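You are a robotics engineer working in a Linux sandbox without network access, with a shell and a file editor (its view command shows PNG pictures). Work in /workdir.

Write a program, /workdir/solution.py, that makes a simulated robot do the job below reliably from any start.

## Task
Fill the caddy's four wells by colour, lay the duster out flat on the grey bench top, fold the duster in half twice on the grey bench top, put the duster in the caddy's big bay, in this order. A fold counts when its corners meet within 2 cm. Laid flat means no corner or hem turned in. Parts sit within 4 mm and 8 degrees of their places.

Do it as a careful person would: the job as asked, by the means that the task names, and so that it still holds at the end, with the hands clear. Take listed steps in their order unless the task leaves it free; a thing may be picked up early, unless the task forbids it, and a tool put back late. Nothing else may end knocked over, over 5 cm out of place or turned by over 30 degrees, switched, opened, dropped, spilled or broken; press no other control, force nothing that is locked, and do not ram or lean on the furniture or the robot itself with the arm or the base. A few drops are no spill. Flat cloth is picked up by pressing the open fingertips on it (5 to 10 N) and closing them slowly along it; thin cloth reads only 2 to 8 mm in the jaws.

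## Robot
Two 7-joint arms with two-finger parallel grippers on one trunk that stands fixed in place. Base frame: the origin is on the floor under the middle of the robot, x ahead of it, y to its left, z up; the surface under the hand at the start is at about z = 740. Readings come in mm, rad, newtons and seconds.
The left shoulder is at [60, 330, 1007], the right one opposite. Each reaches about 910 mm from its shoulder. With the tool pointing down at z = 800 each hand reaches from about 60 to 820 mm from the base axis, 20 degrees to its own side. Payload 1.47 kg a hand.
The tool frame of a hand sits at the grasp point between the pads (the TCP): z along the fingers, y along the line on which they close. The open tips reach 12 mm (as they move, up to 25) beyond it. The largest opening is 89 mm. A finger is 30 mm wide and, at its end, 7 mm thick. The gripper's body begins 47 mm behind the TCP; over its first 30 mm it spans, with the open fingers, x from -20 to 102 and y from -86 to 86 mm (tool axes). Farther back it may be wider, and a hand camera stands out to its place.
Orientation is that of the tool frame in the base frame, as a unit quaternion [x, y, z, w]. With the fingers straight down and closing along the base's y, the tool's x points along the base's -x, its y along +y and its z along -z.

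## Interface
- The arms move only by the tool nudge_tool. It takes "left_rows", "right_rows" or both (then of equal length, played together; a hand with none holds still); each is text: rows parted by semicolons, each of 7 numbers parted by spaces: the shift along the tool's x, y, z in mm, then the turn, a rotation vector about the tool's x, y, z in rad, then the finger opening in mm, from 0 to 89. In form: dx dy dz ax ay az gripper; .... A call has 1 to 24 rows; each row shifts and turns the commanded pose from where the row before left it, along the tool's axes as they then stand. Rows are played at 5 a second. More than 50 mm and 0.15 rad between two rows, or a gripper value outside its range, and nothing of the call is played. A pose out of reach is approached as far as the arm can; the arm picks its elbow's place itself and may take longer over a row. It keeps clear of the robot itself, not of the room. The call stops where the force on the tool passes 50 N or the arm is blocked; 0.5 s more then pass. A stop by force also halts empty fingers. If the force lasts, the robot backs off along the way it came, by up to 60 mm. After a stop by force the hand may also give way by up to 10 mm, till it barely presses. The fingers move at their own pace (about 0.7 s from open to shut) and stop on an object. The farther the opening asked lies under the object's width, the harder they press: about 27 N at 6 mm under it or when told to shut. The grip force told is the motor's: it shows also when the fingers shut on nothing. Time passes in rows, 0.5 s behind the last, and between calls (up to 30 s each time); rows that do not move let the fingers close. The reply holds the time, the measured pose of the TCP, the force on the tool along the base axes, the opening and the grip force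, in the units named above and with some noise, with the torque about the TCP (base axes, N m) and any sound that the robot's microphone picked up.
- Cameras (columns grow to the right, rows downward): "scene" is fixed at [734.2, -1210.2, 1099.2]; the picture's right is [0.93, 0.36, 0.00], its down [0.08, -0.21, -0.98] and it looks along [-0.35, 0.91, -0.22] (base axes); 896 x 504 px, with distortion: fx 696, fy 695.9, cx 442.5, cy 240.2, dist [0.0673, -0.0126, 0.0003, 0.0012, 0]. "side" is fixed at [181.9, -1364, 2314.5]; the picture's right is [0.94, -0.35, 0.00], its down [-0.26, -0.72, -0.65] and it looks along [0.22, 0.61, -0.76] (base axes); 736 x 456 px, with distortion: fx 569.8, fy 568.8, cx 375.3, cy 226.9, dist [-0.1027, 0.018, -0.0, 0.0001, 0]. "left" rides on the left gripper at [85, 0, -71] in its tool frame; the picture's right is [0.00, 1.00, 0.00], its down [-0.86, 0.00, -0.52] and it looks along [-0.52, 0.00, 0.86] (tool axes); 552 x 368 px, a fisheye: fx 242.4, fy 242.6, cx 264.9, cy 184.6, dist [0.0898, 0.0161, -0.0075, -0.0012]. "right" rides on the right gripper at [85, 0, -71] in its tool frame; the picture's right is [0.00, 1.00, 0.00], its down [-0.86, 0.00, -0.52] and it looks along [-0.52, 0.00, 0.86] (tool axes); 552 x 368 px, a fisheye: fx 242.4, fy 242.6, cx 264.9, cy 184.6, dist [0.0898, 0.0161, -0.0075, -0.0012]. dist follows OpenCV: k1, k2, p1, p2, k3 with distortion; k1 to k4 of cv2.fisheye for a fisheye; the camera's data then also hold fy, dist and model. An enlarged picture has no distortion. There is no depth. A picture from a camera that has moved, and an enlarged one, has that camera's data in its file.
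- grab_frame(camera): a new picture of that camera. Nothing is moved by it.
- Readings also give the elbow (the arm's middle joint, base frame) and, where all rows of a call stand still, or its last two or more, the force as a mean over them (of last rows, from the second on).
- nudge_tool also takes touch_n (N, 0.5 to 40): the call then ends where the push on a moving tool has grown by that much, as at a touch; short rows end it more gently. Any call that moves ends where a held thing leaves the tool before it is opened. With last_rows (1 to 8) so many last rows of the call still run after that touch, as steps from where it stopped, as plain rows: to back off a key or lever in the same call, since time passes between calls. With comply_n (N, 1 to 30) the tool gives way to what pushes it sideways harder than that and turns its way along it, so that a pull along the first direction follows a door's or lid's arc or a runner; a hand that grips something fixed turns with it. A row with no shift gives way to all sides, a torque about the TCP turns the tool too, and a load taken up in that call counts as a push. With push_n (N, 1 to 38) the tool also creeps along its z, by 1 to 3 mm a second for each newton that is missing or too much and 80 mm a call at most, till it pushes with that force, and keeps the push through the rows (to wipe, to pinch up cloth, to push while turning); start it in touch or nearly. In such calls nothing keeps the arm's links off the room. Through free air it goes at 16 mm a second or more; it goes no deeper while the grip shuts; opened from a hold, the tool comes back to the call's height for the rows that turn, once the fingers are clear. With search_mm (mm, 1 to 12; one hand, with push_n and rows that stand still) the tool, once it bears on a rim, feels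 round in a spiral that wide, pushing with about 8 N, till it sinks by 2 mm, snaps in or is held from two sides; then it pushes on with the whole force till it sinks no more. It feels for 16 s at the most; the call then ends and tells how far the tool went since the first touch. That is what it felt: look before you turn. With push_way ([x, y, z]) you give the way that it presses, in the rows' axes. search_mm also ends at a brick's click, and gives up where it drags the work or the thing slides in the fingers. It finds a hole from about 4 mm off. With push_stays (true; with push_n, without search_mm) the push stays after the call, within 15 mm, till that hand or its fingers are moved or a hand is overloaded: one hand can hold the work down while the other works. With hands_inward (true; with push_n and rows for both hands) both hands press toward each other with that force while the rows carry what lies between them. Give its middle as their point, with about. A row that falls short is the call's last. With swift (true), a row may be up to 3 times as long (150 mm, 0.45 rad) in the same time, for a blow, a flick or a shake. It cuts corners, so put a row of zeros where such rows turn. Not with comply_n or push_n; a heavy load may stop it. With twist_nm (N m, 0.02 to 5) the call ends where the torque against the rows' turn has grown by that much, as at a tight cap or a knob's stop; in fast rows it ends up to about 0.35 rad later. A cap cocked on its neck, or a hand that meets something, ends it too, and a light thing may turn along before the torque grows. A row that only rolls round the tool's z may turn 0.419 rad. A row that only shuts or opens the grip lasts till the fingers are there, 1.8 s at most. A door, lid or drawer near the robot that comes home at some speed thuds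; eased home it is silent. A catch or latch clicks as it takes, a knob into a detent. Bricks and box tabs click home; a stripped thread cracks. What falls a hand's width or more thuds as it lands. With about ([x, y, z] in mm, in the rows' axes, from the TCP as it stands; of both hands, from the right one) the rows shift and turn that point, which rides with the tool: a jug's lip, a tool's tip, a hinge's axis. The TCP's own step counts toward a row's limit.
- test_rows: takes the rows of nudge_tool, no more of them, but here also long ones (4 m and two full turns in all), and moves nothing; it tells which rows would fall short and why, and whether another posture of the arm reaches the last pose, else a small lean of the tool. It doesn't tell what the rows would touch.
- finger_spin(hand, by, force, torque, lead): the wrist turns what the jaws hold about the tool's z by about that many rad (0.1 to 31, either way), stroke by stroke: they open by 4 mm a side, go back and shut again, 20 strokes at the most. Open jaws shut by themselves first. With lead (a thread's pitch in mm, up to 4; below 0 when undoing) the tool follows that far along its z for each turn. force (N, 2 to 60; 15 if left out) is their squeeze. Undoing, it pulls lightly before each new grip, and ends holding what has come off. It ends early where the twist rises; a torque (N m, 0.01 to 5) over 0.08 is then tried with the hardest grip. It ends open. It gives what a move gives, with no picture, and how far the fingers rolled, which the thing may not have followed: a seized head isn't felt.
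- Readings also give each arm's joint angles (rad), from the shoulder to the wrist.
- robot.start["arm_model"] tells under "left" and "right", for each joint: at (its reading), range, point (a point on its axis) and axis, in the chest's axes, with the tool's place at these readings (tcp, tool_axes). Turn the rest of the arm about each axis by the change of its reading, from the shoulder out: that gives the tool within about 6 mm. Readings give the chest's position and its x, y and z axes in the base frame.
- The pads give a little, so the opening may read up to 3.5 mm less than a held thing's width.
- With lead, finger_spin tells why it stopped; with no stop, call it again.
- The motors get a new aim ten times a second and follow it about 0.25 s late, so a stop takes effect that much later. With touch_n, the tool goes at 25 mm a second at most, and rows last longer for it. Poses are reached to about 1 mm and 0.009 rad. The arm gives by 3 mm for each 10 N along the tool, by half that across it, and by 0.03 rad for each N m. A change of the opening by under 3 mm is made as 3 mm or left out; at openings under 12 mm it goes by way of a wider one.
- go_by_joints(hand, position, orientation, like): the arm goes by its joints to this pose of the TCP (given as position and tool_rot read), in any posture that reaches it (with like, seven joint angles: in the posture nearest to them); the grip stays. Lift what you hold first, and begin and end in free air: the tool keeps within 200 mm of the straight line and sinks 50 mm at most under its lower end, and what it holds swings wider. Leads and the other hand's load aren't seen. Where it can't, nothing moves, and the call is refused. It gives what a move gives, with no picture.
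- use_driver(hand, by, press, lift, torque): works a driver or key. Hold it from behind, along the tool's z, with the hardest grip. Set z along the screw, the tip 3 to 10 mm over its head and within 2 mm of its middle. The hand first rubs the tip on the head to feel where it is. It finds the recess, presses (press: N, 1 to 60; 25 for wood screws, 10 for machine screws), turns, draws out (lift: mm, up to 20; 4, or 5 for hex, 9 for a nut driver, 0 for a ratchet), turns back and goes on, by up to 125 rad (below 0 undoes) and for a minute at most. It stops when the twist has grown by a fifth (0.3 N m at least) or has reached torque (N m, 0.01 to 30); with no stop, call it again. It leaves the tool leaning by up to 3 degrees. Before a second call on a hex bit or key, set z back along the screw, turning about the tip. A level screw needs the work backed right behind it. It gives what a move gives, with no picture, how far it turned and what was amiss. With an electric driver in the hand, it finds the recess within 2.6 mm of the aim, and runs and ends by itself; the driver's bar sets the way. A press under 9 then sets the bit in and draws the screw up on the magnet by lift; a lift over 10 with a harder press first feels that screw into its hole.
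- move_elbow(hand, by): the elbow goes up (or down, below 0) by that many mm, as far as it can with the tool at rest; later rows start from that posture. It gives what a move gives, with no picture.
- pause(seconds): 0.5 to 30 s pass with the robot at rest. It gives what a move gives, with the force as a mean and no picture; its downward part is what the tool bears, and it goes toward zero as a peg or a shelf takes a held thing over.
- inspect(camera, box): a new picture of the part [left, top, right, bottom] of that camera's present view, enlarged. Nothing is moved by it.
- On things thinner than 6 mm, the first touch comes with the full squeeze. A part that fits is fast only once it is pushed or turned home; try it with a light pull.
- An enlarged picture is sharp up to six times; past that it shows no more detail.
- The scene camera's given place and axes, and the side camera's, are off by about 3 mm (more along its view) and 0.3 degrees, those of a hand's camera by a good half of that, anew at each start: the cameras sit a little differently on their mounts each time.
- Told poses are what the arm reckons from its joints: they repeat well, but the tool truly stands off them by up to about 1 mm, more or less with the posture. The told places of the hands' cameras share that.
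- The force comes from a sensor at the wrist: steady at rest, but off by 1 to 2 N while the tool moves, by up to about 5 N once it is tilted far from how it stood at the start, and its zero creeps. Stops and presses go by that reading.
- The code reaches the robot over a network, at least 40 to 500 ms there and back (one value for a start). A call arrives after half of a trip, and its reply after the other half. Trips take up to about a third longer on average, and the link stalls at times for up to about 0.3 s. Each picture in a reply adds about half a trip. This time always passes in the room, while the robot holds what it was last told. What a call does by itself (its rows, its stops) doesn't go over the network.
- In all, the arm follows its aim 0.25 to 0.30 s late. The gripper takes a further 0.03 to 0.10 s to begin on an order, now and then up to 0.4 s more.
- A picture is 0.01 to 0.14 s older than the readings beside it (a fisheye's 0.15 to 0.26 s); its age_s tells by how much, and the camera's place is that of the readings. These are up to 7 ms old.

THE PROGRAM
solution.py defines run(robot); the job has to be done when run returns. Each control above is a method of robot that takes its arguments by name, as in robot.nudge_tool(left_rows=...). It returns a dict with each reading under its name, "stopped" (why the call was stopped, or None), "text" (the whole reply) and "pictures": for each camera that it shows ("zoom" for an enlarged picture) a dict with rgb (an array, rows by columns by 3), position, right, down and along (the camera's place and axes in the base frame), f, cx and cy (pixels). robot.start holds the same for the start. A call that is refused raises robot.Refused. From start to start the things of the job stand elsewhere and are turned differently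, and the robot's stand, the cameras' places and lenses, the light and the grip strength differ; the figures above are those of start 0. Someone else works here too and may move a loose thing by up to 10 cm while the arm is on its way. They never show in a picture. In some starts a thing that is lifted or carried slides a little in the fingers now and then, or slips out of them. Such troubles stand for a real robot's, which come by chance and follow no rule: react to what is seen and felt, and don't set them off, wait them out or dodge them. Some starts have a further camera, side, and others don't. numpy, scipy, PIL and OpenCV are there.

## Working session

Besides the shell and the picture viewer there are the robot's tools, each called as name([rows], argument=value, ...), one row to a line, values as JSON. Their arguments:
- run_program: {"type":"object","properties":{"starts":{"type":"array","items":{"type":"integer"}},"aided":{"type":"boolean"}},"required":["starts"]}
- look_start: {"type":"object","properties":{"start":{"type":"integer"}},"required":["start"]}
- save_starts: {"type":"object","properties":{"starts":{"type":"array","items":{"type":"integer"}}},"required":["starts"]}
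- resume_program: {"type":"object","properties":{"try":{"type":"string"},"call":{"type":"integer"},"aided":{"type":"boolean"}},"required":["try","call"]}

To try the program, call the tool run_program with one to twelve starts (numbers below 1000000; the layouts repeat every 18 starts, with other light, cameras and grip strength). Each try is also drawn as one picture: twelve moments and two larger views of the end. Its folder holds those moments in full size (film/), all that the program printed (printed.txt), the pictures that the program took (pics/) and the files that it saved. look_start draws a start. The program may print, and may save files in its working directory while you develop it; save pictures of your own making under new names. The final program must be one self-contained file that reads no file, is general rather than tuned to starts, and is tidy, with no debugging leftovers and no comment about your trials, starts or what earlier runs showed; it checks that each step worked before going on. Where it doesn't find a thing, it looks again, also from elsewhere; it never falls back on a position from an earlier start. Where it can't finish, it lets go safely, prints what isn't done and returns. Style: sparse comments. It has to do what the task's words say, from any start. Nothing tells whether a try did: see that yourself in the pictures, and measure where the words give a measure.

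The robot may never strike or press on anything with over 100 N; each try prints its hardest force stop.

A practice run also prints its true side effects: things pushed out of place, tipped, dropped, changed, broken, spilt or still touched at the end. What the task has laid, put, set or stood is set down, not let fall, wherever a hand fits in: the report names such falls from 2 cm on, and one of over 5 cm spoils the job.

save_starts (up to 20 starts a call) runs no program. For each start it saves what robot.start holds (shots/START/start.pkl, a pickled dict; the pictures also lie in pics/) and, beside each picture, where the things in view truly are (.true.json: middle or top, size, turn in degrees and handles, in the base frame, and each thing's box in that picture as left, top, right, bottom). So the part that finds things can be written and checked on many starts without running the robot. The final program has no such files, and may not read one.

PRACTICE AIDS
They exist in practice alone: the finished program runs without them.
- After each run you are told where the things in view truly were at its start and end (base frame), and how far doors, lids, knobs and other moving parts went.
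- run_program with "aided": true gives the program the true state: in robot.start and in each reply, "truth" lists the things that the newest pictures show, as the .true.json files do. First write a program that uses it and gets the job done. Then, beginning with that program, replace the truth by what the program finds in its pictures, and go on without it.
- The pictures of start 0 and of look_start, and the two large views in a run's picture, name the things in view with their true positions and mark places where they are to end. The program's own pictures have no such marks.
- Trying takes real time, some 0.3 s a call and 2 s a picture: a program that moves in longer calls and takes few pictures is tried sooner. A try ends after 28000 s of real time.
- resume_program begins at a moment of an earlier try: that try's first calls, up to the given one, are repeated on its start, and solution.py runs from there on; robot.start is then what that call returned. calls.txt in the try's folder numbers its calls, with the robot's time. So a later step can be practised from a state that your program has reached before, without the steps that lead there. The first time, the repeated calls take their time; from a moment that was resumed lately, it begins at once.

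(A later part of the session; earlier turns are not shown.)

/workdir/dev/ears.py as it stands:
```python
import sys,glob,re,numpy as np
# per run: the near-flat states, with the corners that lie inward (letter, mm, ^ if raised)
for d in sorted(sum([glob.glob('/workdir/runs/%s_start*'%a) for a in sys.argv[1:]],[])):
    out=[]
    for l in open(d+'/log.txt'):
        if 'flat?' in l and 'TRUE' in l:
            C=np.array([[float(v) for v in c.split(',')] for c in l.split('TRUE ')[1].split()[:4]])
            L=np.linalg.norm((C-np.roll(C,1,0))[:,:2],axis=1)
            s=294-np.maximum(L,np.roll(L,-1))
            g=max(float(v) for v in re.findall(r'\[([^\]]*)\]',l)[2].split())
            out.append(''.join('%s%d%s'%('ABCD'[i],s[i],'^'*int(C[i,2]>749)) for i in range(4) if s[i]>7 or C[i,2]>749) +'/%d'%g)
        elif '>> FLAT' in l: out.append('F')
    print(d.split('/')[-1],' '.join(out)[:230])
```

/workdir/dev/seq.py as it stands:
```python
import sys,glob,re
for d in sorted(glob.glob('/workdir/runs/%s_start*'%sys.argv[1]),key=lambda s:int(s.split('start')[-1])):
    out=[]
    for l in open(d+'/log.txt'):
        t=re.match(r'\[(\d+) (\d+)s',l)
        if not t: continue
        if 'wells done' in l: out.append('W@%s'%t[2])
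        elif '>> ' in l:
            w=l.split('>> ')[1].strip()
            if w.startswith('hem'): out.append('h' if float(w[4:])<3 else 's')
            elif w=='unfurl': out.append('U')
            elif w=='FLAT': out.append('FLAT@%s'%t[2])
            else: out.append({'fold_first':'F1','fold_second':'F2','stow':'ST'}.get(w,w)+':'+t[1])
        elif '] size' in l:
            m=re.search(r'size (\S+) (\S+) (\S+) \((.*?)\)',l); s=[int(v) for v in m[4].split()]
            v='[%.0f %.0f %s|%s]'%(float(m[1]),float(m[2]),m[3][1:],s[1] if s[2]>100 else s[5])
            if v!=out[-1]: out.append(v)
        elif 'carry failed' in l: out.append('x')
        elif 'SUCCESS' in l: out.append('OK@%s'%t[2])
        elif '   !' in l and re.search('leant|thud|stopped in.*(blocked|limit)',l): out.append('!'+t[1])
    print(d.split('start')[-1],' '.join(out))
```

run_program(starts=[63,64,65,66,67,68,69,70,71,72,73,74], aided=true)

```text
start 63: the program ran to its end; ended at 529 s after 231 calls; force stops 0; side effects: none; picture: runs/060_start63/film.png
truly, at the start (base frame, mm): screen spray middle [447.0, -119.0, 800.0], turned 83.0 degrees; swab tube middle [594.0, -116.0, 789.0], turned 49.0 degrees; dust brush middle [509.0, -175.0, 790.0], turned -83.0 degrees; polish jar middle [435.0, -305.0, 768.0], turned 42.0 degrees; duster middle [614.0, 326.0, 761.0], its own corners [[638.0, 425.0, 741.0], [677.0, 342.0, 750.0], [513.0, 245.0, 741.0], [598.0, 388.0, 741.0]], 24% lying open; grey bench top top [735.0, 20.0, 740.0], turned -90.0 degrees; caddy's big bay top [588.0, -325.0, 744.0], turned -90.0 degrees
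truly, at the end (base frame, mm): screen spray middle [718.0, -253.0, 804.0], turned 56.0 degrees; swab tube middle [718.0, -300.0, 793.0], turned 32.0 degrees; dust brush middle [718.0, -341.0, 794.0], turned -163.0 degrees; polish jar middle [718.0, -392.0, 772.0], turned 37.0 degrees; duster middle [575.0, -335.0, 748.0], its own corners [[512.0, -408.0, 748.0], [517.0, -410.0, 746.0], [507.0, -406.0, 756.0], [506.0, -408.0, 754.0]], 26% lying open; grey bench top top [735.0, 20.0, 740.0], turned -90.0 degrees; caddy's big bay top [589.0, -325.0, 744.0], turned -90.0 degrees; scrap tray middle [575.0, -698.0, 752.0], turned 0.0 degrees

start 64: the program ran to its end; ended at 1115 s after 492 calls; force stops 0; side effects: none; picture: runs/060_start64/film.png
truly, at the start (base frame, mm): screen spray middle [465.0, -185.0, 800.0], turned 169.0 degrees; swab tube middle [502.0, -354.0, 789.0], turned -119.0 degrees; dust brush middle [549.0, -124.0, 790.0], turned -59.0 degrees; polish jar middle [514.0, -554.0, 768.0], turned -10.0 degrees; duster middle [594.0, 250.0, 761.0], its own corners [[607.0, 351.0, 741.0], [644.0, 279.0, 748.0], [522.0, 130.0, 741.0], [567.0, 310.0, 741.0]], 25% lying open; grey bench top top [785.0, -30.0, 740.0], turned -90.0 degrees; caddy's big bay top [638.0, -375.0, 744.0], turned -90.0 degrees
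truly, at the end (base frame, mm): screen spray middle [766.0, -303.0, 804.0], turned 149.0 degrees; swab tube middle [768.0, -351.0, 793.0], turned -117.0 degrees; dust brush middle [767.0, -393.0, 794.0], turned 9.0 degrees; polish jar middle [768.0, -443.0, 772.0], turned 15.0 degrees; duster middle [629.0, -386.0, 748.0], its own corners [[559.0, -457.0, 755.0], [557.0, -453.0, 748.0], [555.0, -451.0, 745.0], [574.0, -457.0, 756.0]], 26% lying open; grey bench top top [785.0, -30.0, 740.0], turned -90.0 degrees; caddy's big bay top [638.0, -375.0, 744.0], turned -90.0 degrees

start 65: the program ran to its end; ended at 470 s after 238 calls; force stops 0; side effects: none; picture: runs/060_start65/film.png
truly, at the start (base frame, mm): screen spray middle [486.0, -485.0, 800.0], turned -165.0 degrees; swab tube middle [643.0, -188.0, 789.0], turned 140.0 degrees; dust brush middle [526.0, -213.0, 790.0], turned -86.0 degrees; polish jar middle [479.0, -413.0, 768.0], turned 139.0 degrees; duster middle [584.0, 215.0, 759.0], its own corners [[616.0, 315.0, 741.0], [649.0, 229.0, 750.0], [478.0, 126.0, 741.0], [556.0, 257.0, 741.0]], 23% lying open; grey bench top top [785.0, -30.0, 740.0], turned -90.0 degrees; caddy's big bay top [638.0, -375.0, 744.0], turned -90.0 degrees; cleaning caddy middle [670.0, -375.0, 755.0], turned -90.0 degrees
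truly, at the end (base frame, mm): screen spray middle [766.0, -304.0, 804.0], turned -145.0 degrees; swab tube middle [768.0, -351.0, 793.0], turned 126.0 degrees; dust brush middle [767.0, -393.0, 794.0], turned -101.0 degrees; polish jar middle [768.0, -442.0, 772.0], turned -159.0 degrees; duster middle [623.0, -381.0, 748.0], its own corners [[555.0, -449.0, 746.0], [554.0, -455.0, 747.0], [553.0, -449.0, 751.0], [554.0, -448.0, 745.0]], 26% lying open; grey bench top top [785.0, -30.0, 740.0], turned -90.0 degrees; caddy's big bay top [638.0, -375.0, 744.0], turned -90.0 degrees

start 66: the program ran to its end; ended at 956 s after 453 calls; force stops 0; side effects: none; picture: runs/060_start66/film.png
truly, at the start (base frame, mm): screen spray middle [345.0, -435.0, 800.0], turned 48.0 degrees; swab tube middle [496.0, -212.0, 789.0], turned 26.0 degrees; dust brush middle [439.0, -211.0, 790.0], turned -104.0 degrees; polish jar middle [330.0, -308.0, 768.0], turned -120.0 degrees; duster middle [422.0, 200.0, 760.0], its own corners [[383.0, 289.0, 742.0], [459.0, 245.0, 747.0], [390.0, 74.0, 741.0], [375.0, 252.0, 750.0]], 25% lying open; grey bench top top [635.0, -30.0, 740.0], turned -90.0 degrees; caddy's big bay top [489.0, -375.0, 744.0], turned -90.0 degrees; cleaning caddy middle [520.0, -375.0, 755.0], turned -90.0 degrees; scrap tray middle [475.0, -748.0, 752.0], turned 0.0 degrees
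truly, at the end (base frame, mm): screen spray middle [617.0, -303.0, 804.0], turned 148.0 degrees; swab tube middle [617.0, -352.0, 793.0], turned 10.0 degrees; dust brush middle [618.0, -392.0, 794.0], turned -111.0 degrees; polish jar middle [618.0, -443.0, 772.0], turned -24.0 degrees; duster middle [479.0, -389.0, 749.0], its own corners [[408.0, -460.0, 754.0], [405.0, -456.0, 755.0], [414.0, -457.0, 750.0], [417.0, -458.0, 747.0]], 26% lying open; grey bench top top [635.0, -30.0, 740.0], turned -90.0 degrees; caddy's big bay top [489.0, -375.0, 744.0], turned -90.0 degrees; scrap tray middle [475.0, -748.0, 752.0], turned 0.0 degrees; cleaning caddy middle [520.0, -375.0, 755.0], turned -90.0 degrees

start 67: the program ran to its end; ended at 1333 s after 625 calls; force stops 0; side effects: none; picture: runs/060_start67/film.png
truly, at the start (base frame, mm): screen spray middle [589.0, -519.0, 800.0], turned 28.0 degrees; swab tube middle [632.0, -117.0, 789.0], turned -12.0 degrees; dust brush middle [565.0, -237.0, 790.0], turned -67.0 degrees; polish jar middle [535.0, -336.0, 768.0], turned -91.0 degrees; duster middle [705.0, 190.0, 761.0], its own corners [[664.0, 274.0, 741.0], [744.0, 245.0, 750.0], [690.0, 52.0, 741.0], [653.0, 231.0, 741.0]], 25% lying open; grey bench top top [835.0, -30.0, 740.0], turned -90.0 degrees; caddy's big bay top [689.0, -375.0, 744.0], turned -90.0 degrees; cleaning caddy middle [720.0, -375.0, 755.0], turned -90.0 degrees
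truly, at the end (base frame, mm): screen spray middle [817.0, -304.0, 804.0], turned 48.0 degrees; swab tube middle [818.0, -351.0, 793.0], turned -33.0 degrees; dust brush middle [817.0, -392.0, 794.0], turned -17.0 degrees; polish jar middle [817.0, -443.0, 772.0], turned -88.0 degrees; duster middle [703.0, 94.0, 744.0], its own corners [[842.0, -60.0, 743.0], [565.0, -43.0, 741.0], [564.0, 247.0, 748.0], [772.0, 168.0, 748.0]], 90% lying open; grey bench top top [835.0, -30.0, 740.0], turned -90.0 degrees; caddy's big bay top [688.0, -375.0, 744.0], turned -90.0 degrees
Stopped: time. Not done: laying the duster out flat, the first fold, the second fold, putting the duster in the big bay.

start 68: the program ran to its end; ended at 1330 s after 549 calls; force stops 0; side effects: none; picture: runs/060_start68/film.png
truly, at the start (base frame, mm): screen spray middle [461.0, -358.0, 800.0], turned 159.0 degrees; swab tube middle [481.0, -300.0, 789.0], turned 145.0 degrees; dust brush middle [489.0, 8.0, 790.0], turned -80.0 degrees; polish jar middle [714.0, 117.0, 768.0], turned -31.0 degrees; duster middle [623.0, 455.0, 759.0], its own corners [[649.0, 542.0, 741.0], [689.0, 471.0, 750.0], [518.0, 374.0, 741.0], [599.0, 517.0, 741.0]], 24% lying open; grey bench top top [785.0, 170.0, 740.0], turned -90.0 degrees; caddy's big bay top [638.0, -175.0, 744.0], turned -90.0 degrees; cleaning caddy middle [670.0, -175.0, 755.0], turned -90.0 degrees
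truly, at the end (base frame, mm): screen spray middle [767.0, -103.0, 804.0], turned 164.0 degrees; swab tube middle [767.0, -151.0, 793.0], turned 101.0 degrees; dust brush middle [767.0, -193.0, 794.0], turned -119.0 degrees; polish jar middle [767.0, -242.0, 772.0], turned -65.0 degrees; duster middle [582.0, 155.0, 742.0], its own corners [[437.0, 12.0, 741.0], [436.0, 293.0, 750.0], [722.0, 305.0, 755.0], [727.0, 15.0, 742.0]], 97% lying open; grey bench top top [785.0, 170.0, 740.0], turned -90.0 degrees; caddy's big bay top [638.0, -175.0, 744.0], turned -90.0 degrees; new port board middle [568.0, -685.0, 757.0], turned -90.0 degrees; scrap tray middle [625.0, -548.0, 752.0], turned 0.0 degrees
Stopped: time. Not done: laying the duster out flat, the first fold, the second fold, putting the duster in the big bay.

start 69: the program ran to its end; ended at 767 s after 354 calls; force stops 0; side effects: none; picture: runs/060_start69/film.png
truly, at the start (base frame, mm): screen spray middle [488.0, -541.0, 800.0], turned 26.0 degrees; swab tube middle [562.0, -182.0, 789.0], turned -115.0 degrees; dust brush middle [593.0, -109.0, 790.0], turned -73.0 degrees; polish jar middle [537.0, -101.0, 768.0], turned 7.0 degrees; duster middle [681.0, 301.0, 763.0], its own corners [[687.0, 413.0, 745.0], [737.0, 333.0, 745.0], [617.0, 189.0, 741.0], [641.0, 355.0, 741.0]], 25% lying open; grey bench top top [785.0, 20.0, 740.0], turned -90.0 degrees; caddy's big bay top [638.0, -325.0, 744.0], turned -90.0 degrees; cleaning caddy middle [670.0, -325.0, 755.0], turned -90.0 degrees
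truly, at the end (base frame, mm): screen spray middle [767.0, -254.0, 804.0], turned 52.0 degrees; swab tube middle [768.0, -301.0, 793.0], turned -131.0 degrees; dust brush middle [768.0, -342.0, 794.0], turned -122.0 degrees; polish jar middle [768.0, -392.0, 772.0], turned 34.0 degrees; duster middle [626.0, -333.0, 749.0], its own corners [[557.0, -402.0, 745.0], [555.0, -391.0, 752.0], [562.0, -408.0, 749.0], [554.0, -395.0, 749.0]], 26% lying open; grey bench top top [785.0, 20.0, 740.0], turned -90.0 degrees; caddy's big bay top [639.0, -325.0, 744.0], turned -90.0 degrees

start 70: the program ran to its end; ended at 737 s after 327 calls; force stops 0; side effects: none; picture: runs/060_start70/film.png
truly, at the start (base frame, mm): screen spray middle [348.0, -315.0, 800.0], turned 95.0 degrees; swab tube middle [496.0, -69.0, 789.0], turned 11.0 degrees; dust brush middle [363.0, -176.0, 790.0], turned -58.0 degrees; polish jar middle [427.0, -51.0, 768.0], turned -177.0 degrees; duster middle [421.0, 231.0, 761.0], its own corners [[440.0, 339.0, 750.0], [478.0, 246.0, 743.0], [315.0, 158.0, 741.0], [378.0, 278.0, 741.0]], 21% lying open; grey bench top top [635.0, 20.0, 740.0], turned -90.0 degrees; caddy's big bay top [488.0, -325.0, 744.0], turned -90.0 degrees; cleaning caddy middle [520.0, -325.0, 755.0], turned -90.0 degrees
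truly, at the end (base frame, mm): screen spray middle [617.0, -254.0, 804.0], turned 7.0 degrees; swab tube middle [617.0, -301.0, 793.0], turned -20.0 degrees; dust brush middle [617.0, -342.0, 794.0], turned -165.0 degrees; polish jar middle [617.0, -392.0, 772.0], turned 166.0 degrees; duster middle [473.0, -331.0, 749.0], its own corners [[403.0, -398.0, 751.0], [404.0, -400.0, 757.0], [403.0, -398.0, 761.0], [406.0, -390.0, 745.0]], 26% lying open; grey bench top top [635.0, 20.0, 740.0], turned -90.0 degrees; caddy's big bay top [488.0, -325.0, 744.0], turned -90.0 degrees; scrap tray middle [475.0, -698.0, 752.0], turned 0.0 degrees; new port board middle [418.0, -835.0, 757.0], turned -90.0 degrees; cleaning caddy middle [520.0, -325.0, 755.0], turned -90.0 degrees

start 71: the program ran to its end; ended at 789 s after 383 calls; force stops 0; side effects: none; picture: runs/060_start71/film.png
truly, at the start (base frame, mm): screen spray middle [500.0, -417.0, 800.0], turned -86.0 degrees; swab tube middle [454.0, -198.0, 789.0], turned 37.0 degrees; dust brush middle [428.0, -71.0, 790.0], turned -52.0 degrees; polish jar middle [522.0, 6.0, 768.0], turned -8.0 degrees; duster middle [565.0, 372.0, 761.0], its own corners [[534.0, 457.0, 742.0], [608.0, 423.0, 745.0], [517.0, 247.0, 741.0], [519.0, 424.0, 742.0]], 25% lying open; grey bench top top [735.0, 70.0, 740.0], turned -90.0 degrees; caddy's big bay top [588.0, -275.0, 744.0], turned -90.0 degrees; cleaning caddy middle [620.0, -275.0, 755.0], turned -90.0 degrees
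truly, at the end (base frame, mm): screen spray middle [717.0, -203.0, 804.0], turned -76.0 degrees; swab tube middle [717.0, -251.0, 793.0], turned -64.0 degrees; dust brush middle [717.0, -293.0, 794.0], turned -87.0 degrees; polish jar middle [718.0, -342.0, 772.0], turned -54.0 degrees; duster middle [577.0, -283.0, 749.0], its own corners [[504.0, -350.0, 749.0], [506.0, -347.0, 745.0], [507.0, -344.0, 747.0], [508.0, -358.0, 748.0]], 27% lying open; grey bench top top [735.0, 70.0, 740.0], turned -90.0 degrees; caddy's big bay top [588.0, -275.0, 744.0], turned -90.0 degrees; scrap tray middle [575.0, -648.0, 752.0], turned 0.0 degrees; new port board middle [518.0, -785.0, 757.0], turned -90.0 degrees

start 72: the program ran to its end; ended at 1303 s after 563 calls; force stops 0; side effects: pressed on wallx- with the arm or base; picture: runs/060_start72/film.png
truly, at the start (base frame, mm): screen spray middle [337.0, -456.0, 800.0], turned 122.0 degrees; swab tube middle [368.0, -121.0, 789.0], turned -180.0 degrees; dust brush middle [317.0, -123.0, 790.0], turned -99.0 degrees; polish jar middle [344.0, -540.0, 768.0], turned 64.0 degrees; duster middle [518.0, 184.0, 758.0], its own corners [[518.0, 269.0, 756.0], [561.0, 202.0, 741.0], [414.0, 86.0, 741.0], [501.0, 249.0, 751.0]], 25% lying open; grey bench top top [635.0, -30.0, 740.0], turned -90.0 degrees; caddy's big bay top [488.0, -375.0, 744.0], turned -90.0 degrees; cleaning caddy middle [520.0, -375.0, 755.0], turned -90.0 degrees
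truly, at the end (base frame, mm): screen spray middle [617.0, -303.0, 804.0], turned -134.0 degrees; swab tube middle [617.0, -352.0, 793.0], turned 145.0 degrees; dust brush middle [617.0, -393.0, 794.0], turned -98.0 degrees; polish jar middle [617.0, -442.0, 772.0], turned 10.0 degrees; duster middle [473.0, -386.0, 748.0], its own corners [[403.0, -457.0, 747.0], [431.0, -427.0, 745.0], [402.0, -449.0, 758.0], [408.0, -460.0, 747.0]], 27% lying open; grey bench top top [635.0, -30.0, 740.0], turned -90.0 degrees; caddy's big bay top [488.0, -375.0, 744.0], turned -90.0 degrees; scrap tray middle [475.0, -748.0, 752.0], turned 0.0 degrees; cleaning caddy middle [520.0, -375.0, 755.0], turned -90.0 degrees

start 73: the program ran to its end; ended at 1367 s after 637 calls; force stops 0; side effects: none; picture: runs/060_start73/film.png
truly, at the start (base frame, mm): screen spray middle [566.0, 109.0, 800.0], turned -114.0 degrees; swab tube middle [375.0, -103.0, 789.0], turned 167.0 degrees; dust brush middle [388.0, 96.0, 790.0], turned -101.0 degrees; polish jar middle [462.0, -364.0, 768.0], turned -142.0 degrees; duster middle [506.0, 381.0, 758.0], its own corners [[535.0, 467.0, 741.0], [573.0, 402.0, 748.0], [392.0, 319.0, 741.0], [487.0, 444.0, 741.0]], 24% lying open; grey bench top top [685.0, 170.0, 740.0], turned -90.0 degrees; caddy's big bay top [538.0, -175.0, 744.0], turned -90.0 degrees; cleaning caddy middle [570.0, -175.0, 755.0], turned -90.0 degrees
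truly, at the end (base frame, mm): screen spray middle [666.0, -104.0, 804.0], turned -155.0 degrees; swab tube middle [666.0, -150.0, 793.0], turned 132.0 degrees; dust brush middle [665.0, -192.0, 794.0], turned -154.0 degrees; polish jar middle [665.0, -242.0, 772.0], turned -159.0 degrees; duster middle [506.0, 216.0, 747.0], its own corners [[560.0, 393.0, 743.0], [654.0, 152.0, 741.0], [476.0, 32.0, 752.0], [531.0, 253.0, 741.0]], 57% lying open; grey bench top top [685.0, 170.0, 740.0], turned -90.0 degrees; caddy's big bay top [537.0, -175.0, 744.0], turned -90.0 degrees; new port board middle [468.0, -685.0, 757.0], turned -90.0 degrees; scrap tray middle [525.0, -548.0, 752.0], turned 0.0 degrees; spares board middle [525.0, -685.0, 748.0], turned -90.0 degrees; fresh battery middle [551.0, -685.0, 757.0], turned -90.0 degrees
Stopped: time. Not done: laying the duster out flat, the first fold, the second fold, putting the duster in the big bay.

start 74: the program ran to its end; ended at 501 s after 208 calls; force stops 0; side effects: none; picture: runs/060_start74/film.png
truly, at the start (base frame, mm): screen spray middle [371.0, -402.0, 800.0], turned -107.0 degrees; swab tube middle [371.0, -26.0, 789.0], turned 13.0 degrees; dust brush middle [448.0, -37.0, 790.0], turned -114.0 degrees; polish jar middle [354.0, 47.0, 768.0], turned 89.0 degrees; duster middle [443.0, 373.0, 760.0], its own corners [[432.0, 479.0, 741.0], [487.0, 405.0, 748.0], [377.0, 259.0, 741.0], [414.0, 422.0, 743.0]], 24% lying open; grey bench top top [635.0, 120.0, 740.0], turned -90.0 degrees; caddy's big bay top [488.0, -225.0, 744.0], turned -90.0 degrees; cleaning caddy middle [520.0, -225.0, 755.0], turned -90.0 degrees
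truly, at the end (base frame, mm): screen spray middle [617.0, -153.0, 804.0], turned -13.0 degrees; swab tube middle [616.0, -202.0, 793.0], turned -32.0 degrees; dust brush middle [618.0, -242.0, 794.0], turned -131.0 degrees; polish jar middle [619.0, -293.0, 772.0], turned 8.0 degrees; duster middle [479.0, -238.0, 749.0], its own corners [[414.0, -308.0, 745.0], [422.0, -308.0, 747.0], [402.0, -310.0, 745.0], [415.0, -311.0, 750.0]], 27% lying open; grey bench top top [635.0, 120.0, 740.0], turned -90.0 degrees; caddy's big bay top [489.0, -225.0, 744.0], turned -90.0 degrees; scrap tray middle [475.0, -598.0, 752.0], turned 0.0 degrees; new port board middle [418.0, -735.0, 757.0], turned -90.0 degrees; fresh battery middle [501.0, -735.0, 757.0], turned -90.0 degrees; spares board middle [475.0, -735.0, 748.0], turned -90.0 degrees
```

```bash
cd /workdir; python3 dev/seq.py 060; python3 dev/ears.py 060 | head -80
```

```text
63 W@170 U h h FLAT@360 F1:186 [150 302 .98|8] F2:193 [151 300 .97|9] F2:203 [151 152 .99|17] ST:211 [152 154 .98|17] ST:228 [152 152 .97|15] OK@524
64 W@135 U U U h h FLAT@511 F1:266 [155 316 .90|65] h s FLAT@618 F1:308 [148 298 .99|10] F2:315 [148 291 .97|11] F2:324 [148 285 .97|20] F2:331 [148 290 .97|17] F2:340 [147 286 .96|22] F2:347 [148 290 .96|17] F2:357 [172 179 .78|132] U turn:398 h s FLAT@964 F1:447 [149 299 .99|7] F2:454 [148 293 .99|7] F2:464 [150 150 .98|22] ST:472 [150 150 .98|25] ST:489 [148 150 .00|23] OK@1111
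65 W@136 U s s FLAT@325 F1:192 [147 297 .99|8] F2:199 [148 293 .98|9] F2:209 [149 150 .99|9] ST:218 [150 153 .98|9] ST:235 [150 152 .99|7] OK@466
66 W@129 U U h FLAT@321 F1:194 [149 301 .99|7] F2:201 [150 302 .98|9] F2:211 [151 154 .98|96] ST:220 [153 154 .97|98] ST:237 [150 169 .91|126] U U h wipe:354 flip:360 h wipe:387 FLAT@812 F1:407 [150 301 .99|14] F2:414 [150 298 .98|15] F2:424 [152 153 .98|14] ST:433 [151 153 .99|15] ST:450 [151 152 .99|15] OK@954
67 W@152 U U U h h wipe:310 FLAT@647 F1:331 [149 299 .98|6] F2:338 [151 295 .98|8] F2:347 [150 294 .96|11] F2:356 [149 286 .96|11] F2:363 [150 295 .97|9] F2:372 [150 289 .95|10] F2:379 [150 295 .97|9] F2:388 [150 287 .96|12] F2:395 [150 292 .97|9] h x U U U U out of time:623
68 W@136 U h s x U h turn:225 h wipe:244 flip:250 h FLAT@616 F1:291 [150 297 .97|15] F2:298 [149 290 .96|20] F2:308 [177 185 .79|158] U h wipe:361 flip:368 h s FLAT@978 F1:423 [149 297 .99|9] F2:430 [148 288 .97|13] F2:433 [147 289 .96|13] F2:436 [147 289 .96|13] F2:446 [198 206 .69|163] U h s wipe:513 flip:519 h out of time:546
69 W@136 U h U U U h FLAT@506 F1:266 [162 316 .87|49] h h FLAT@623 F1:308 [148 301 .98|13] F2:315 [147 301 .98|13] F2:325 [150 152 .97|18] ST:334 [150 155 .98|19] ST:351 [150 153 .97|19] OK@764
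70 W@156 U U h wipe:207 flip:219 h h wipe:261 FLAT@584 F1:281 [150 300 .98|8] F2:288 [150 298 .98|10] F2:298 [150 152 .98|14] ST:307 [152 152 .98|34] ST:324 [150 151 .98|18] OK@734
71 W@257 U h U U h FLAT@638 F1:337 [149 299 .99|12] F2:344 [149 296 .98|12] F2:354 [151 152 .98|14] ST:363 [152 155 .97|14] ST:380 [152 153 .97|14] OK@786
72 W@135 U U !168 U h h h wipe:302 flip:308 h wipe:336 flip:346 h wipe:373 s wipe:394 flip:400 h wipe:427 flip:433 h turn:460 h s wipe:496 FLAT@1155 F1:516 [148 298 .99|28] F2:523 [149 297 .98|27] F2:533 [150 153 .98|30] ST:542 [152 155 .97|30] ST:559 [150 153 .98|41] OK@1301
73 W@212 U h h U h x U s wipe:351 FLAT@688 F1:371 [150 299 .97|6] F2:379 [149 298 .97|6] F2:386 [148 295 .98|8] F2:395 [147 286 .97|10] F2:405 [175 186 .75|119] U U h h U U U out of time:635
74 W@169 U h FLAT@330 F1:162 [148 301 .97|12] F2:169 [149 298 .97|13] F2:179 [150 153 .98|23] ST:188 [152 155 .97|22] ST:205 [152 158 .95|20] OK@498
060_start63 /8 F
060_start64 /7 F /6 /6 F /7 F
060_start65 /6 /6 F
060_start66 A8/9 F A10^B18^D3^/17 A10^B14^D3^/15 B8C9^/10 C4^/7 F
060_start67 B8^/10 B3^/5 F
060_start68 /6 B7/6 /5 F B16/14 B11/8 /6 /7 F B12/10 B11/10
060_start69 C7D5^/5 F /7 F
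060_start70 A12B12^C16D19/18 B3^C7D24/15 A7D14^/17 A7D5^/6 F
060_start71 C1^/4 F
060_start72 A7B16^C18D7^/18 A7B8^C15D7^/10 A11B15C16D11/12 A11B13C14D11/13 A7B25C12D7^/22 A8B25C13D8^/22 B20^C9/20 B12^C8/10 B17/14 B16/13 B10^C8/11 B10^C8/9 F
060_start73 B9/9 F
060_start74 /5 F
```

```bash
cd /workdir; sed -n '/FLAT/,$p' runs/060_start67/printed.txt | cut -c1-230 | head -70
```

```text
(no output)
```

```bash
cd /workdir; for s in 63 64 65 66 67 68 69 70 71 72 73 74; do echo == $s; grep -E "pinched [0-9]" runs/060_start$s/printed.txt | cut -c1-60 | tr '\n' ';'; echo; done; for s in 51 52 53 54 55 56 57 58 59 60 61 62; do echo == $s; grep -E "pinched [0-9]" runs/055_start$s/printed.txt | cut -c1-60 | tr '\n' ';'; echo; done
```

```text
== 63

== 64

== 65

== 66

== 67

== 68

== 69

== 70

== 71

== 72

== 73

== 74

== 51

== 52

== 53

== 54

== 55

== 56

== 57

== 58

== 59

== 60

== 61

== 62
```

```bash
cd /workdir; ls runs/060_start67 | head; grep -n -i "pinched" runs/060_start67/printed.txt | tail -12 | cut -c1-200; cat dev/dbg.py | head -60
```

```text
calls.txt
film
film.png
log.txt
pics
pics.txt
printed.txt
solution.py
v01_105.png
v02_116_air.png


import time as _time
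_T0 = _time.time()
_DBG = dict(rig=None, truth={})
np.set_printoptions(precision=1, suppress=True, linewidth=200)


def fmt(v):
    if isinstance(v, (float, np.floating)):
        return '%.2f' % v if abs(v) < 10 else '%.1f' % v
    if isinstance(v, (list, tuple)):
        return '(' + ' '.join(fmt(x) for x in v) + ')'
    return str(v)


def log(*a, truth=None):
    rig = _DBG['rig']
    a = [fmt(v) for v in a]
    t = _DBG['truth'].get(truth)
    if t:
        a += ['| TRUE', ' '.join('%d,%d,%d' % tuple(c) for c in t.get('own_corners') or [t['centre']]), t.get('lies_open') or t.get('tilt')]
    with open('log.txt', 'a') as f:
        print('[%d %.0fs %.0fw]' % (_DBG['n'], rig.now.get('time', 0) if rig else 0, _time.time() - _T0), *a, file=f)


class Spy:
    def __init__(self, robot):
        self._r = robot
        self.start, self.Refused = robot.start, robot.Refused
        _DBG['n'] = 0
        if robot.start.get('time', 1) != 0:
            import pickle
            self.start = dict(robot.pause(seconds=0.5))
            self.start['arm_model'] = robot.start.get('arm_model') or pickle.load(open('/workdir/shots/0/start.pkl', 'rb'))['arm_model']
            self.start['pictures'] = {h: robot.grab_frame(camera=h)['pictures'][h] for h in HANDS}
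        self._note(robot.start)

    def _note(self, r):
        for t in r.get('truth', []):
            _DBG['truth'][t['name']] = t

    def __getattr__(self, name):
        def call(**kw):
            r = getattr(self._r, name)(**kw)
            _DBG['n'] += 1
            self._note(r)
            if r.get('pictures'):
                with open('pics.txt', 'a') as f:
                    import glob, json
                    rig = _DBG['rig']
                    print(json.dumps(dict(n=_DBG['n'], file=sorted(glob.glob('pics/*.png'))[-1], cam=kw.get('camera'), truth=r.get('truth'),
                                          now={k: v for k, v in (rig.now if rig else {}).items() if k.endswith(('position', 'rot', 'width'))})), file=f)
            extra = [l for l in r['text'].split('\n') if not l.startswith(('time', 'left_', 'right_', 'chest', 'left joints', 'right joints', 'taken')) and 'times; it has' not in l and 'stops so far' not in l]
            extra = [l for l in extra if 'as much as was asked' not in l]
            text = ' / '.join(extra)[:260]
            if text and text not in _DBG.setdefault('said', set()):
                _DBG['said'].add(text)
                log('   !', name, text)
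            return r
```

```bash
cd /workdir; awk '/FLAT/{f=1} f' runs/060_start67/log.txt | cut -c1-200 | head -50
```

```text
[317 647s 1894w] >> FLAT
[320 652s 1902w] astray 0.00
[320 652s 1902w] centre left [668.2 214.6] 89.6 [-151.5  153.5] -0.90 | TRUE 816,235,742 526,233,754 518,-55,741 810,-58,741 0.99
[320 652s 1902w] centre right [666.2 -38.4] 89.6 [-145.5  147.5] 0.00 | TRUE 816,235,742 526,233,754 518,-55,741 810,-58,741 0.99
[321 655s 1906w] touch left [667.3 214.6] 89.6 0 0.70
[322 657s 1912w] touch right [666.2 -38.4] 89.6 0 0.00
[323 666s 1937w] pinched (2.70 2.70)
[328 682s 1980w] straighten left (2.51 0.45 -2.15 1.94 0.29 1.17 0.29) (0.61 -0.21 -0.01 1.94 -0.19 1.15 0.66)
[329 685s 1983w] straighten right (0.74 -1.36 -0.77 2.33 -0.87 1.65 0.16) (-0.79 -0.66 -0.01 2.41 0.24 1.19 -0.86)
[331 688s 1988w] >> fold_first
[331 688s 1988w] size 149.3 299.2 0.98 (3 6 289 291 293 295) | TRUE 652,241,744 648,237,741 652,-54,746 654,-52,746 0.5
[331 688s 1988w] edge [-27.7 -36.1] 89.4
[333 693s 1994w] astray 0.00
[334 695s 1999w] touch left [581.8  91.7] -89.4 0 -2.50
[338 704s 2027w] >> fold_second
[338 704s 2027w] size 151.1 295.0 0.98 (3 8 286 287 292 293) | TRUE 467,205,735 473,201,732 759,186,746 758,189,746 0.51
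[338 704s 2027w] edge [-0.8 -3. ] 2.81
[341 708s 2032w] astray 0.00
[343 716s 2049w] pinched 9.50 [479.  131.2] | TRUE 460,204,753 461,192,738 754,186,746 752,188,746 0.5
[347 723s 2062w] >> fold_second
[347 723s 2062w] size 150.0 293.5 0.96 (2 11 282 283 289 290) | TRUE 465,204,726 472,197,722 754,186,746 753,188,746 0.5
[347 723s 2062w] edge [-4.9 -3.6] 2.93
[350 728s 2068w] astray 474.8
[352 735s 2086w] pinched 10.4 [474.9 130.8] | TRUE 459,202,745 460,193,734 751,185,746 749,188,746 0.5
[356 743s 2102w] >> fold_second
[356 743s 2102w] size 149.4 285.5 0.96 (3 11 275 277 285 287) | TRUE 466,202,720 476,199,718 751,186,746 749,188,746 0.49
[356 743s 2102w] edge [-8.4 -4.7] 2.65
[358 746s 2107w] astray 0.00
[359 748s 2112w] touch left [601.1 123.1] -2.65 0 -2.60
[363 754s 2126w] >> fold_second
[363 754s 2126w] size 150.4 295.3 0.97 (4 9 284 286 290 293) | TRUE 464,200,730 471,197,725 756,193,746 754,196,746 0.51
[363 754s 2126w] edge [-1.7 -1.7] 0.67
[366 758s 2132w] astray 4.50
[368 766s 2148w] pinched 8.30 [477.9 127.7] | TRUE 455,200,753 458,190,737 751,192,746 749,195,746 0.51
[372 773s 2162w] >> fold_second
[372 773s 2162w] size 150.2 289.4 0.95 (4 10 276 278 284 286) | TRUE 466,200,720 475,196,717 751,192,746 749,195,746 0.5
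[372 773s 2162w] edge [-6.3 -2. ] 1.07
[374 776s 2167w] astray 0.00
[375 779s 2171w] touch left [603.2 125.8] -1.07 0 -2.50
[379 784s 2185w] >> fold_second
[379 784s 2185w] size 150.5 295.0 0.97 (4 9 284 286 290 292) | TRUE 464,200,730 471,196,725 756,195,746 754,198,746 0.51
[379 784s 2185w] edge [-1.5 -0.5] 0.36
[382 788s 2191w] astray 4.50
[384 797s 2209w] pinched 10.9 [478.1 128.1] | TRUE 455,200,746 460,193,734 752,194,746 750,197,746 0.51
[388 804s 2223w] >> fold_second
[388 804s 2223w] size 149.6 286.6 0.96 (4 12 275 277 285 287) | TRUE 465,201,720 476,197,716 751,194,746 749,197,746 0.5
[388 804s 2223w] edge [-6.7 -0.8] 0.91
[390 807s 2227w] astray 0.00
[391 810s 2232w] touch left [602.8 127. ] -0.91 0 -2.40
[395 815s 2245w] >> fold_second
```

```bash
cd /workdir; for d in runs/060_start* runs/055_start*; do echo -n "$d: "; grep -E "\] pinched [0-9]" $d/log.txt | awk '{printf "%s:%s(%s,%s) ", $1,$5,$6,$7}'; echo; done
```

```text
runs/060_start63: [198:2.70([382.7,79.2]) [219:4.30([383.3,7.5]) 
runs/060_start64: [320:11.1([426.8,100.1]) [336:9.20([426.4,101.1]) [352:2.70([425.7,100.8]) [459:3.20([429.4,108.5]) [480:4.30([430.4,13.3]) 
runs/060_start65: [204:3.20([432.3,101.9]) [226:4.80([434.1,14.2]) 
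runs/060_start66: [206:2.90([281.7,26.5]) [228:3.60([281.7,10.1]) [419:2.90([281.7,29.) [441:4.30([281.7,8.9]) 
runs/060_start67: [343:9.50([479.,131.2]) [352:10.4([474.9,130.8]) [368:8.30([477.9,127.7]) [384:10.9([478.1,128.1]) 
runs/060_start68: [303:2.00([424.6,106.) [441:2.00([425.3,106.4]) 
runs/060_start69: [320:3.60([432.1,97.1]) [342:4.40([430.6,8.7]) 
runs/060_start70: [293:2.90([282.8,23.2]) [315:4.80([283.4,8.2]) 
runs/060_start71: [349:2.90([382.5,77.4]) [371:4.90([382.8,12.1]) 
runs/060_start72: [528:3.10([284.,30.8]) [550:4.90([282.,12.6]) 
runs/060_start73: [391:11.7([333.1,65.3]) [400:3.30([327.9,66.5]) 
runs/060_start74: [174:2.90([280.9,31.8]) [196:4.40([280.9,16.2]) 
runs/055_start51: 
runs/055_start52: 
runs/055_start53: [318:2.70([385.5,84.7]) [339:4.60([384.4,9.9]) 
runs/055_start54: 
runs/055_start55: [442:11.2([333.4,55.9]) 
runs/055_start56: [210:2.90([288.4,25.4]) [232:4.70([286.1,13.7]) 
runs/055_start57: 
runs/055_start58: 
runs/055_start59: [201:2.70([383.4,73.6]) [223:5.10([384.2,11.7]) 
runs/055_start60: 
runs/055_start61: [212:2.90([488.7,134.3]) [240:10.8([488.7,17.1]) 
runs/055_start62: 
```

```bash
cd /workdir; cat dev/pv.py; grep -n "class Bench" -A75 dev/b_see.py | head -130
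```

```text
import sys,json,cv2,numpy as np,glob
# pv.py width cols run:from:to ... : the raw pictures taken in a span of calls
W,cols=int(sys.argv[1]),int(sys.argv[2]); ims=[]
for a in sys.argv[3:]:
    r,n,m=a.split(':'); d=glob.glob('/workdir/runs/'+r)[0]
    for x in map(json.loads,open(d+'/pics.txt')):
        if int(n)<=x['n']<=int(m):
            im=cv2.imread(d+'/'+x['file']); s=min(W/im.shape[1],W*2/3/im.shape[0]); im=cv2.resize(im,None,fx=s,fy=s,interpolation=cv2.INTER_AREA)
            c=np.zeros((W*2//3+1,W,3),np.uint8); c[:im.shape[0],:im.shape[1]]=im[:,:W]
            cv2.putText(c,r.split('start')[-1]+':%d'%x['n'],(2,14),0,0.5,(255,0,0),1); ims.append(c)
while len(ims)%cols: ims.append(ims[0]*0)
cv2.imwrite('/workdir/v/a.png',np.vstack([np.hstack(ims[k:k+cols]) for k in range(0,len(ims),cols)]))
```

```bash
cd /workdir; for s in 64 68 73; do echo == $s;  awk '/FLAT/{f=1} f' runs/060_start$s/log.txt | grep -E "edge|pinched [0-9]|size|carry" | cut -c1-170 | head -16; done
```

```text
== 64
[266 545s 1766w] size 155.2 316.5 0.90 (28 65 262 289 297 324) | TRUE 603,229,741 589,-60,741 530,-87,741 597,202,741 0.52
[308 668s 2078w] size 148.1 298.2 0.99 (7 10 286 292 294 300) | TRUE 605,234,743 597,-58,742 591,-66,741 603,228,741 0.52
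[308 668s 2078w] edge [-29.2 -13.4] -89.1
[315 684s 2117w] size 148.5 291.4 0.97 (6 11 283 287 289 294) | TRUE 707,34,743 418,23,735 414,28,726 701,35,741 0.5
[315 684s 2117w] edge [-1.7  2.4] -2.01
[320 696s 2141w] pinched 11.1 [426.8 100.1] | TRUE 700,34,743 411,37,731 413,39,717 695,35,741 0.49
[324 704s 2155w] size 147.6 285.2 0.97 (5 20 275 280 283 288) | TRUE 700,34,743 412,27,729 422,28,712 695,35,741 0.49
[324 704s 2155w] edge [-8.   3.9] -1.74
[331 715s 2179w] size 148.3 290.1 0.97 (5 17 283 286 288 291) | TRUE 706,28,743 415,27,732 419,29,716 701,29,741 0.49
[331 715s 2179w] edge [-2.1  0.5] -0.71
[336 726s 2200w] pinched 9.20 [426.4 101.1] | TRUE 699,30,743 408,37,734 422,24,713 695,31,741 0.49
[340 734s 2213w] size 147.3 286.1 0.96 (5 22 272 277 284 289) | TRUE 700,30,743 411,28,728 425,24,712 695,30,741 0.49
[340 734s 2213w] edge [-8.4  1. ] -1.23
[347 745s 2236w] size 148.0 289.7 0.96 (5 17 282 286 287 291) | TRUE 705,28,743 414,29,732 420,25,717 701,29,741 0.49
[347 745s 2236w] edge [-2.7  0. ] -0.63
[352 756s 2255w] pinched 2.70 [425.7 100.8] | TRUE 698,29,743 420,43,721 424,21,713 694,30,741 0.48
== 68
[291 667s 1897w] size 149.5 296.6 0.97 (3 15 286 289 297 300) | TRUE 602,301,741 596,290,750 602,1,742 601,4,741 0.5
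[291 667s 1897w] edge [-24.9  47.3] 89.3
[298 683s 1931w] size 148.8 289.9 0.96 (2 20 288 289 290 291) | TRUE 418,183,723 418,175,741 708,162,742 706,161,741 0.5
[298 683s 1931w] edge [-3.4 -3.2] 3.24
[303 695s 1951w] pinched 2.00 [424.6 106. ] | TRUE 418,183,723 418,173,748 708,162,742 706,161,741 0.49
[308 709s 1988w] size 176.6 185.1 0.79 (3 17 20 139 155 158) | TRUE 560,209,747 691,163,746 710,161,742 707,161,741 0.31
[423 1024s 2994w] size 148.6 297.4 0.99 (7 9 292 293 295 296) | TRUE 603,6,749 599,7,741 599,302,742 602,299,748 0.53
[423 1024s 2994w] edge [-28.1  48. ] 89.5
[430 1040s 3037w] size 147.5 288.3 0.97 (9 13 284 285 290 291) | TRUE 704,169,749 703,165,741 420,182,723 414,184,734 0.49
[430 1040s 3037w] edge [-2.5 -2.1] 2.79
[433 1043s 3042w] size 147.3 288.6 0.96 (9 13 284 285 290 291) | TRUE 704,169,749 703,165,741 420,182,723 414,184,734 0.49
[433 1043s 3042w] edge [-2.6 -2.3] 2.89
[436 1046s 3047w] size 147.0 288.6 0.96 (9 13 284 285 290 291) | TRUE 704,169,749 703,165,741 420,182,723 414,184,734 0.49
[436 1046s 3047w] edge [-2.7 -2.1] 2.90
[441 1058s 3072w] pinched 2.00 [425.3 106.4] | TRUE 693,169,749 692,165,741 421,180,713 402,171,731 0.48
[446 1071s 3112w] size 197.7 206.5 0.69 (9 46 51 131 162 163) | TRUE 715,174,750 715,171,741 560,221,741 675,166,772 0.34
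== 73
[371 733s 2059w] size 149.6 298.6 0.97 (2 6 289 289 294 294) | TRUE 583,293,743 580,4,747 576,-1,747 583,293,741 0.51
[371 733s 2059w] edge [53.5 82.8] -89.4
[379 750s 2101w] size 149.3 298.4 0.97 (2 6 286 287 291 292) | TRUE 610,2,743 324,-9,742 319,-5,741 611,2,741 0.5
[379 750s 2101w] edge [7.  2.8] -1.82
[386 760s 2123w] size 147.8 294.6 0.98 (2 8 286 287 291 292) | TRUE 603,-4,743 317,-7,735 312,-2,731 604,-5,741 0.49
[386 760s 2123w] edge [1.4 1.1] -0.19
[391 772s 2149w] pinched 11.7 [333.1  65.3] | TRUE 597,-4,743 308,-4,752 306,3,753 598,-5,741 0.49
[395 779s 2164w] size 146.9 286.5 0.97 (2 10 282 283 285 285) | TRUE 597,-4,743 313,-6,726 316,0,718 598,-5,741 0.48
[395 779s 2164w] edge [-3.9  2.1] -0.10
[400 790s 2187w] pinched 3.30 [327.9  66.5] | TRUE 592,-2,743 315,15,724 313,-4,717 593,-3,741 0.47
[405 802s 2225w] size 175.4 186.0 0.75 (2 57 59 95 119 119) | TRUE 594,-2,743 551,27,767 479,-31,745 595,-3,741 0.28
```

```bash
cd /workdir; python3 dev/pv.py 400 4 060_start67:337:341 060_start73:385:390 060_start68:297:301 060_start63:192:196 060_start64:314:318 060_start65:198:202; grep -n "front" dev/b_see.py dev/c_wells.py dev/a_core.py | head -20
```

```text
dev/b_see.py:209:def find_front_edge(pic, near):
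dev/b_see.py:210:    """x of the bench's front edge: a long step in colour, on the robot's side of a place, with bare bench beyond it."""
dev/c_wells.py:6:    """What is known of the bench: its front edge and the caddy."""
dev/c_wells.py:11:        self.ahead = self.bay = self.front = self.caddy_side = None
dev/c_wells.py:84:    def locate_front(self):
dev/c_wells.py:86:            self.front = find_front_edge(self.survey(vec(self.bay[0] - 130, self.bay[1] + y)), self.bay + (0, y))
dev/c_wells.py:87:            if self.front is not None:
dev/c_wells.py:119:        return self.front - 15 < xy[0] < self.front + 560 and -290 < xy[1] - self.bay[1] < 900
dev/c_wells.py:123:        middle = vec(self.front + 150, self.caddy_side + 130)
dev/c_wells.py:127:        room = np.minimum(ndimage.distance_transform_edt(~taken) * plan.cell, plan.xy[..., 0] - self.front)
dev/c_wells.py:297:            unsafe = any(c[0] < min(self.bench.front + 40, q[0]) or rig.chain[h].spare(c, A) < 5 for c, A in zip(path, axes))
```

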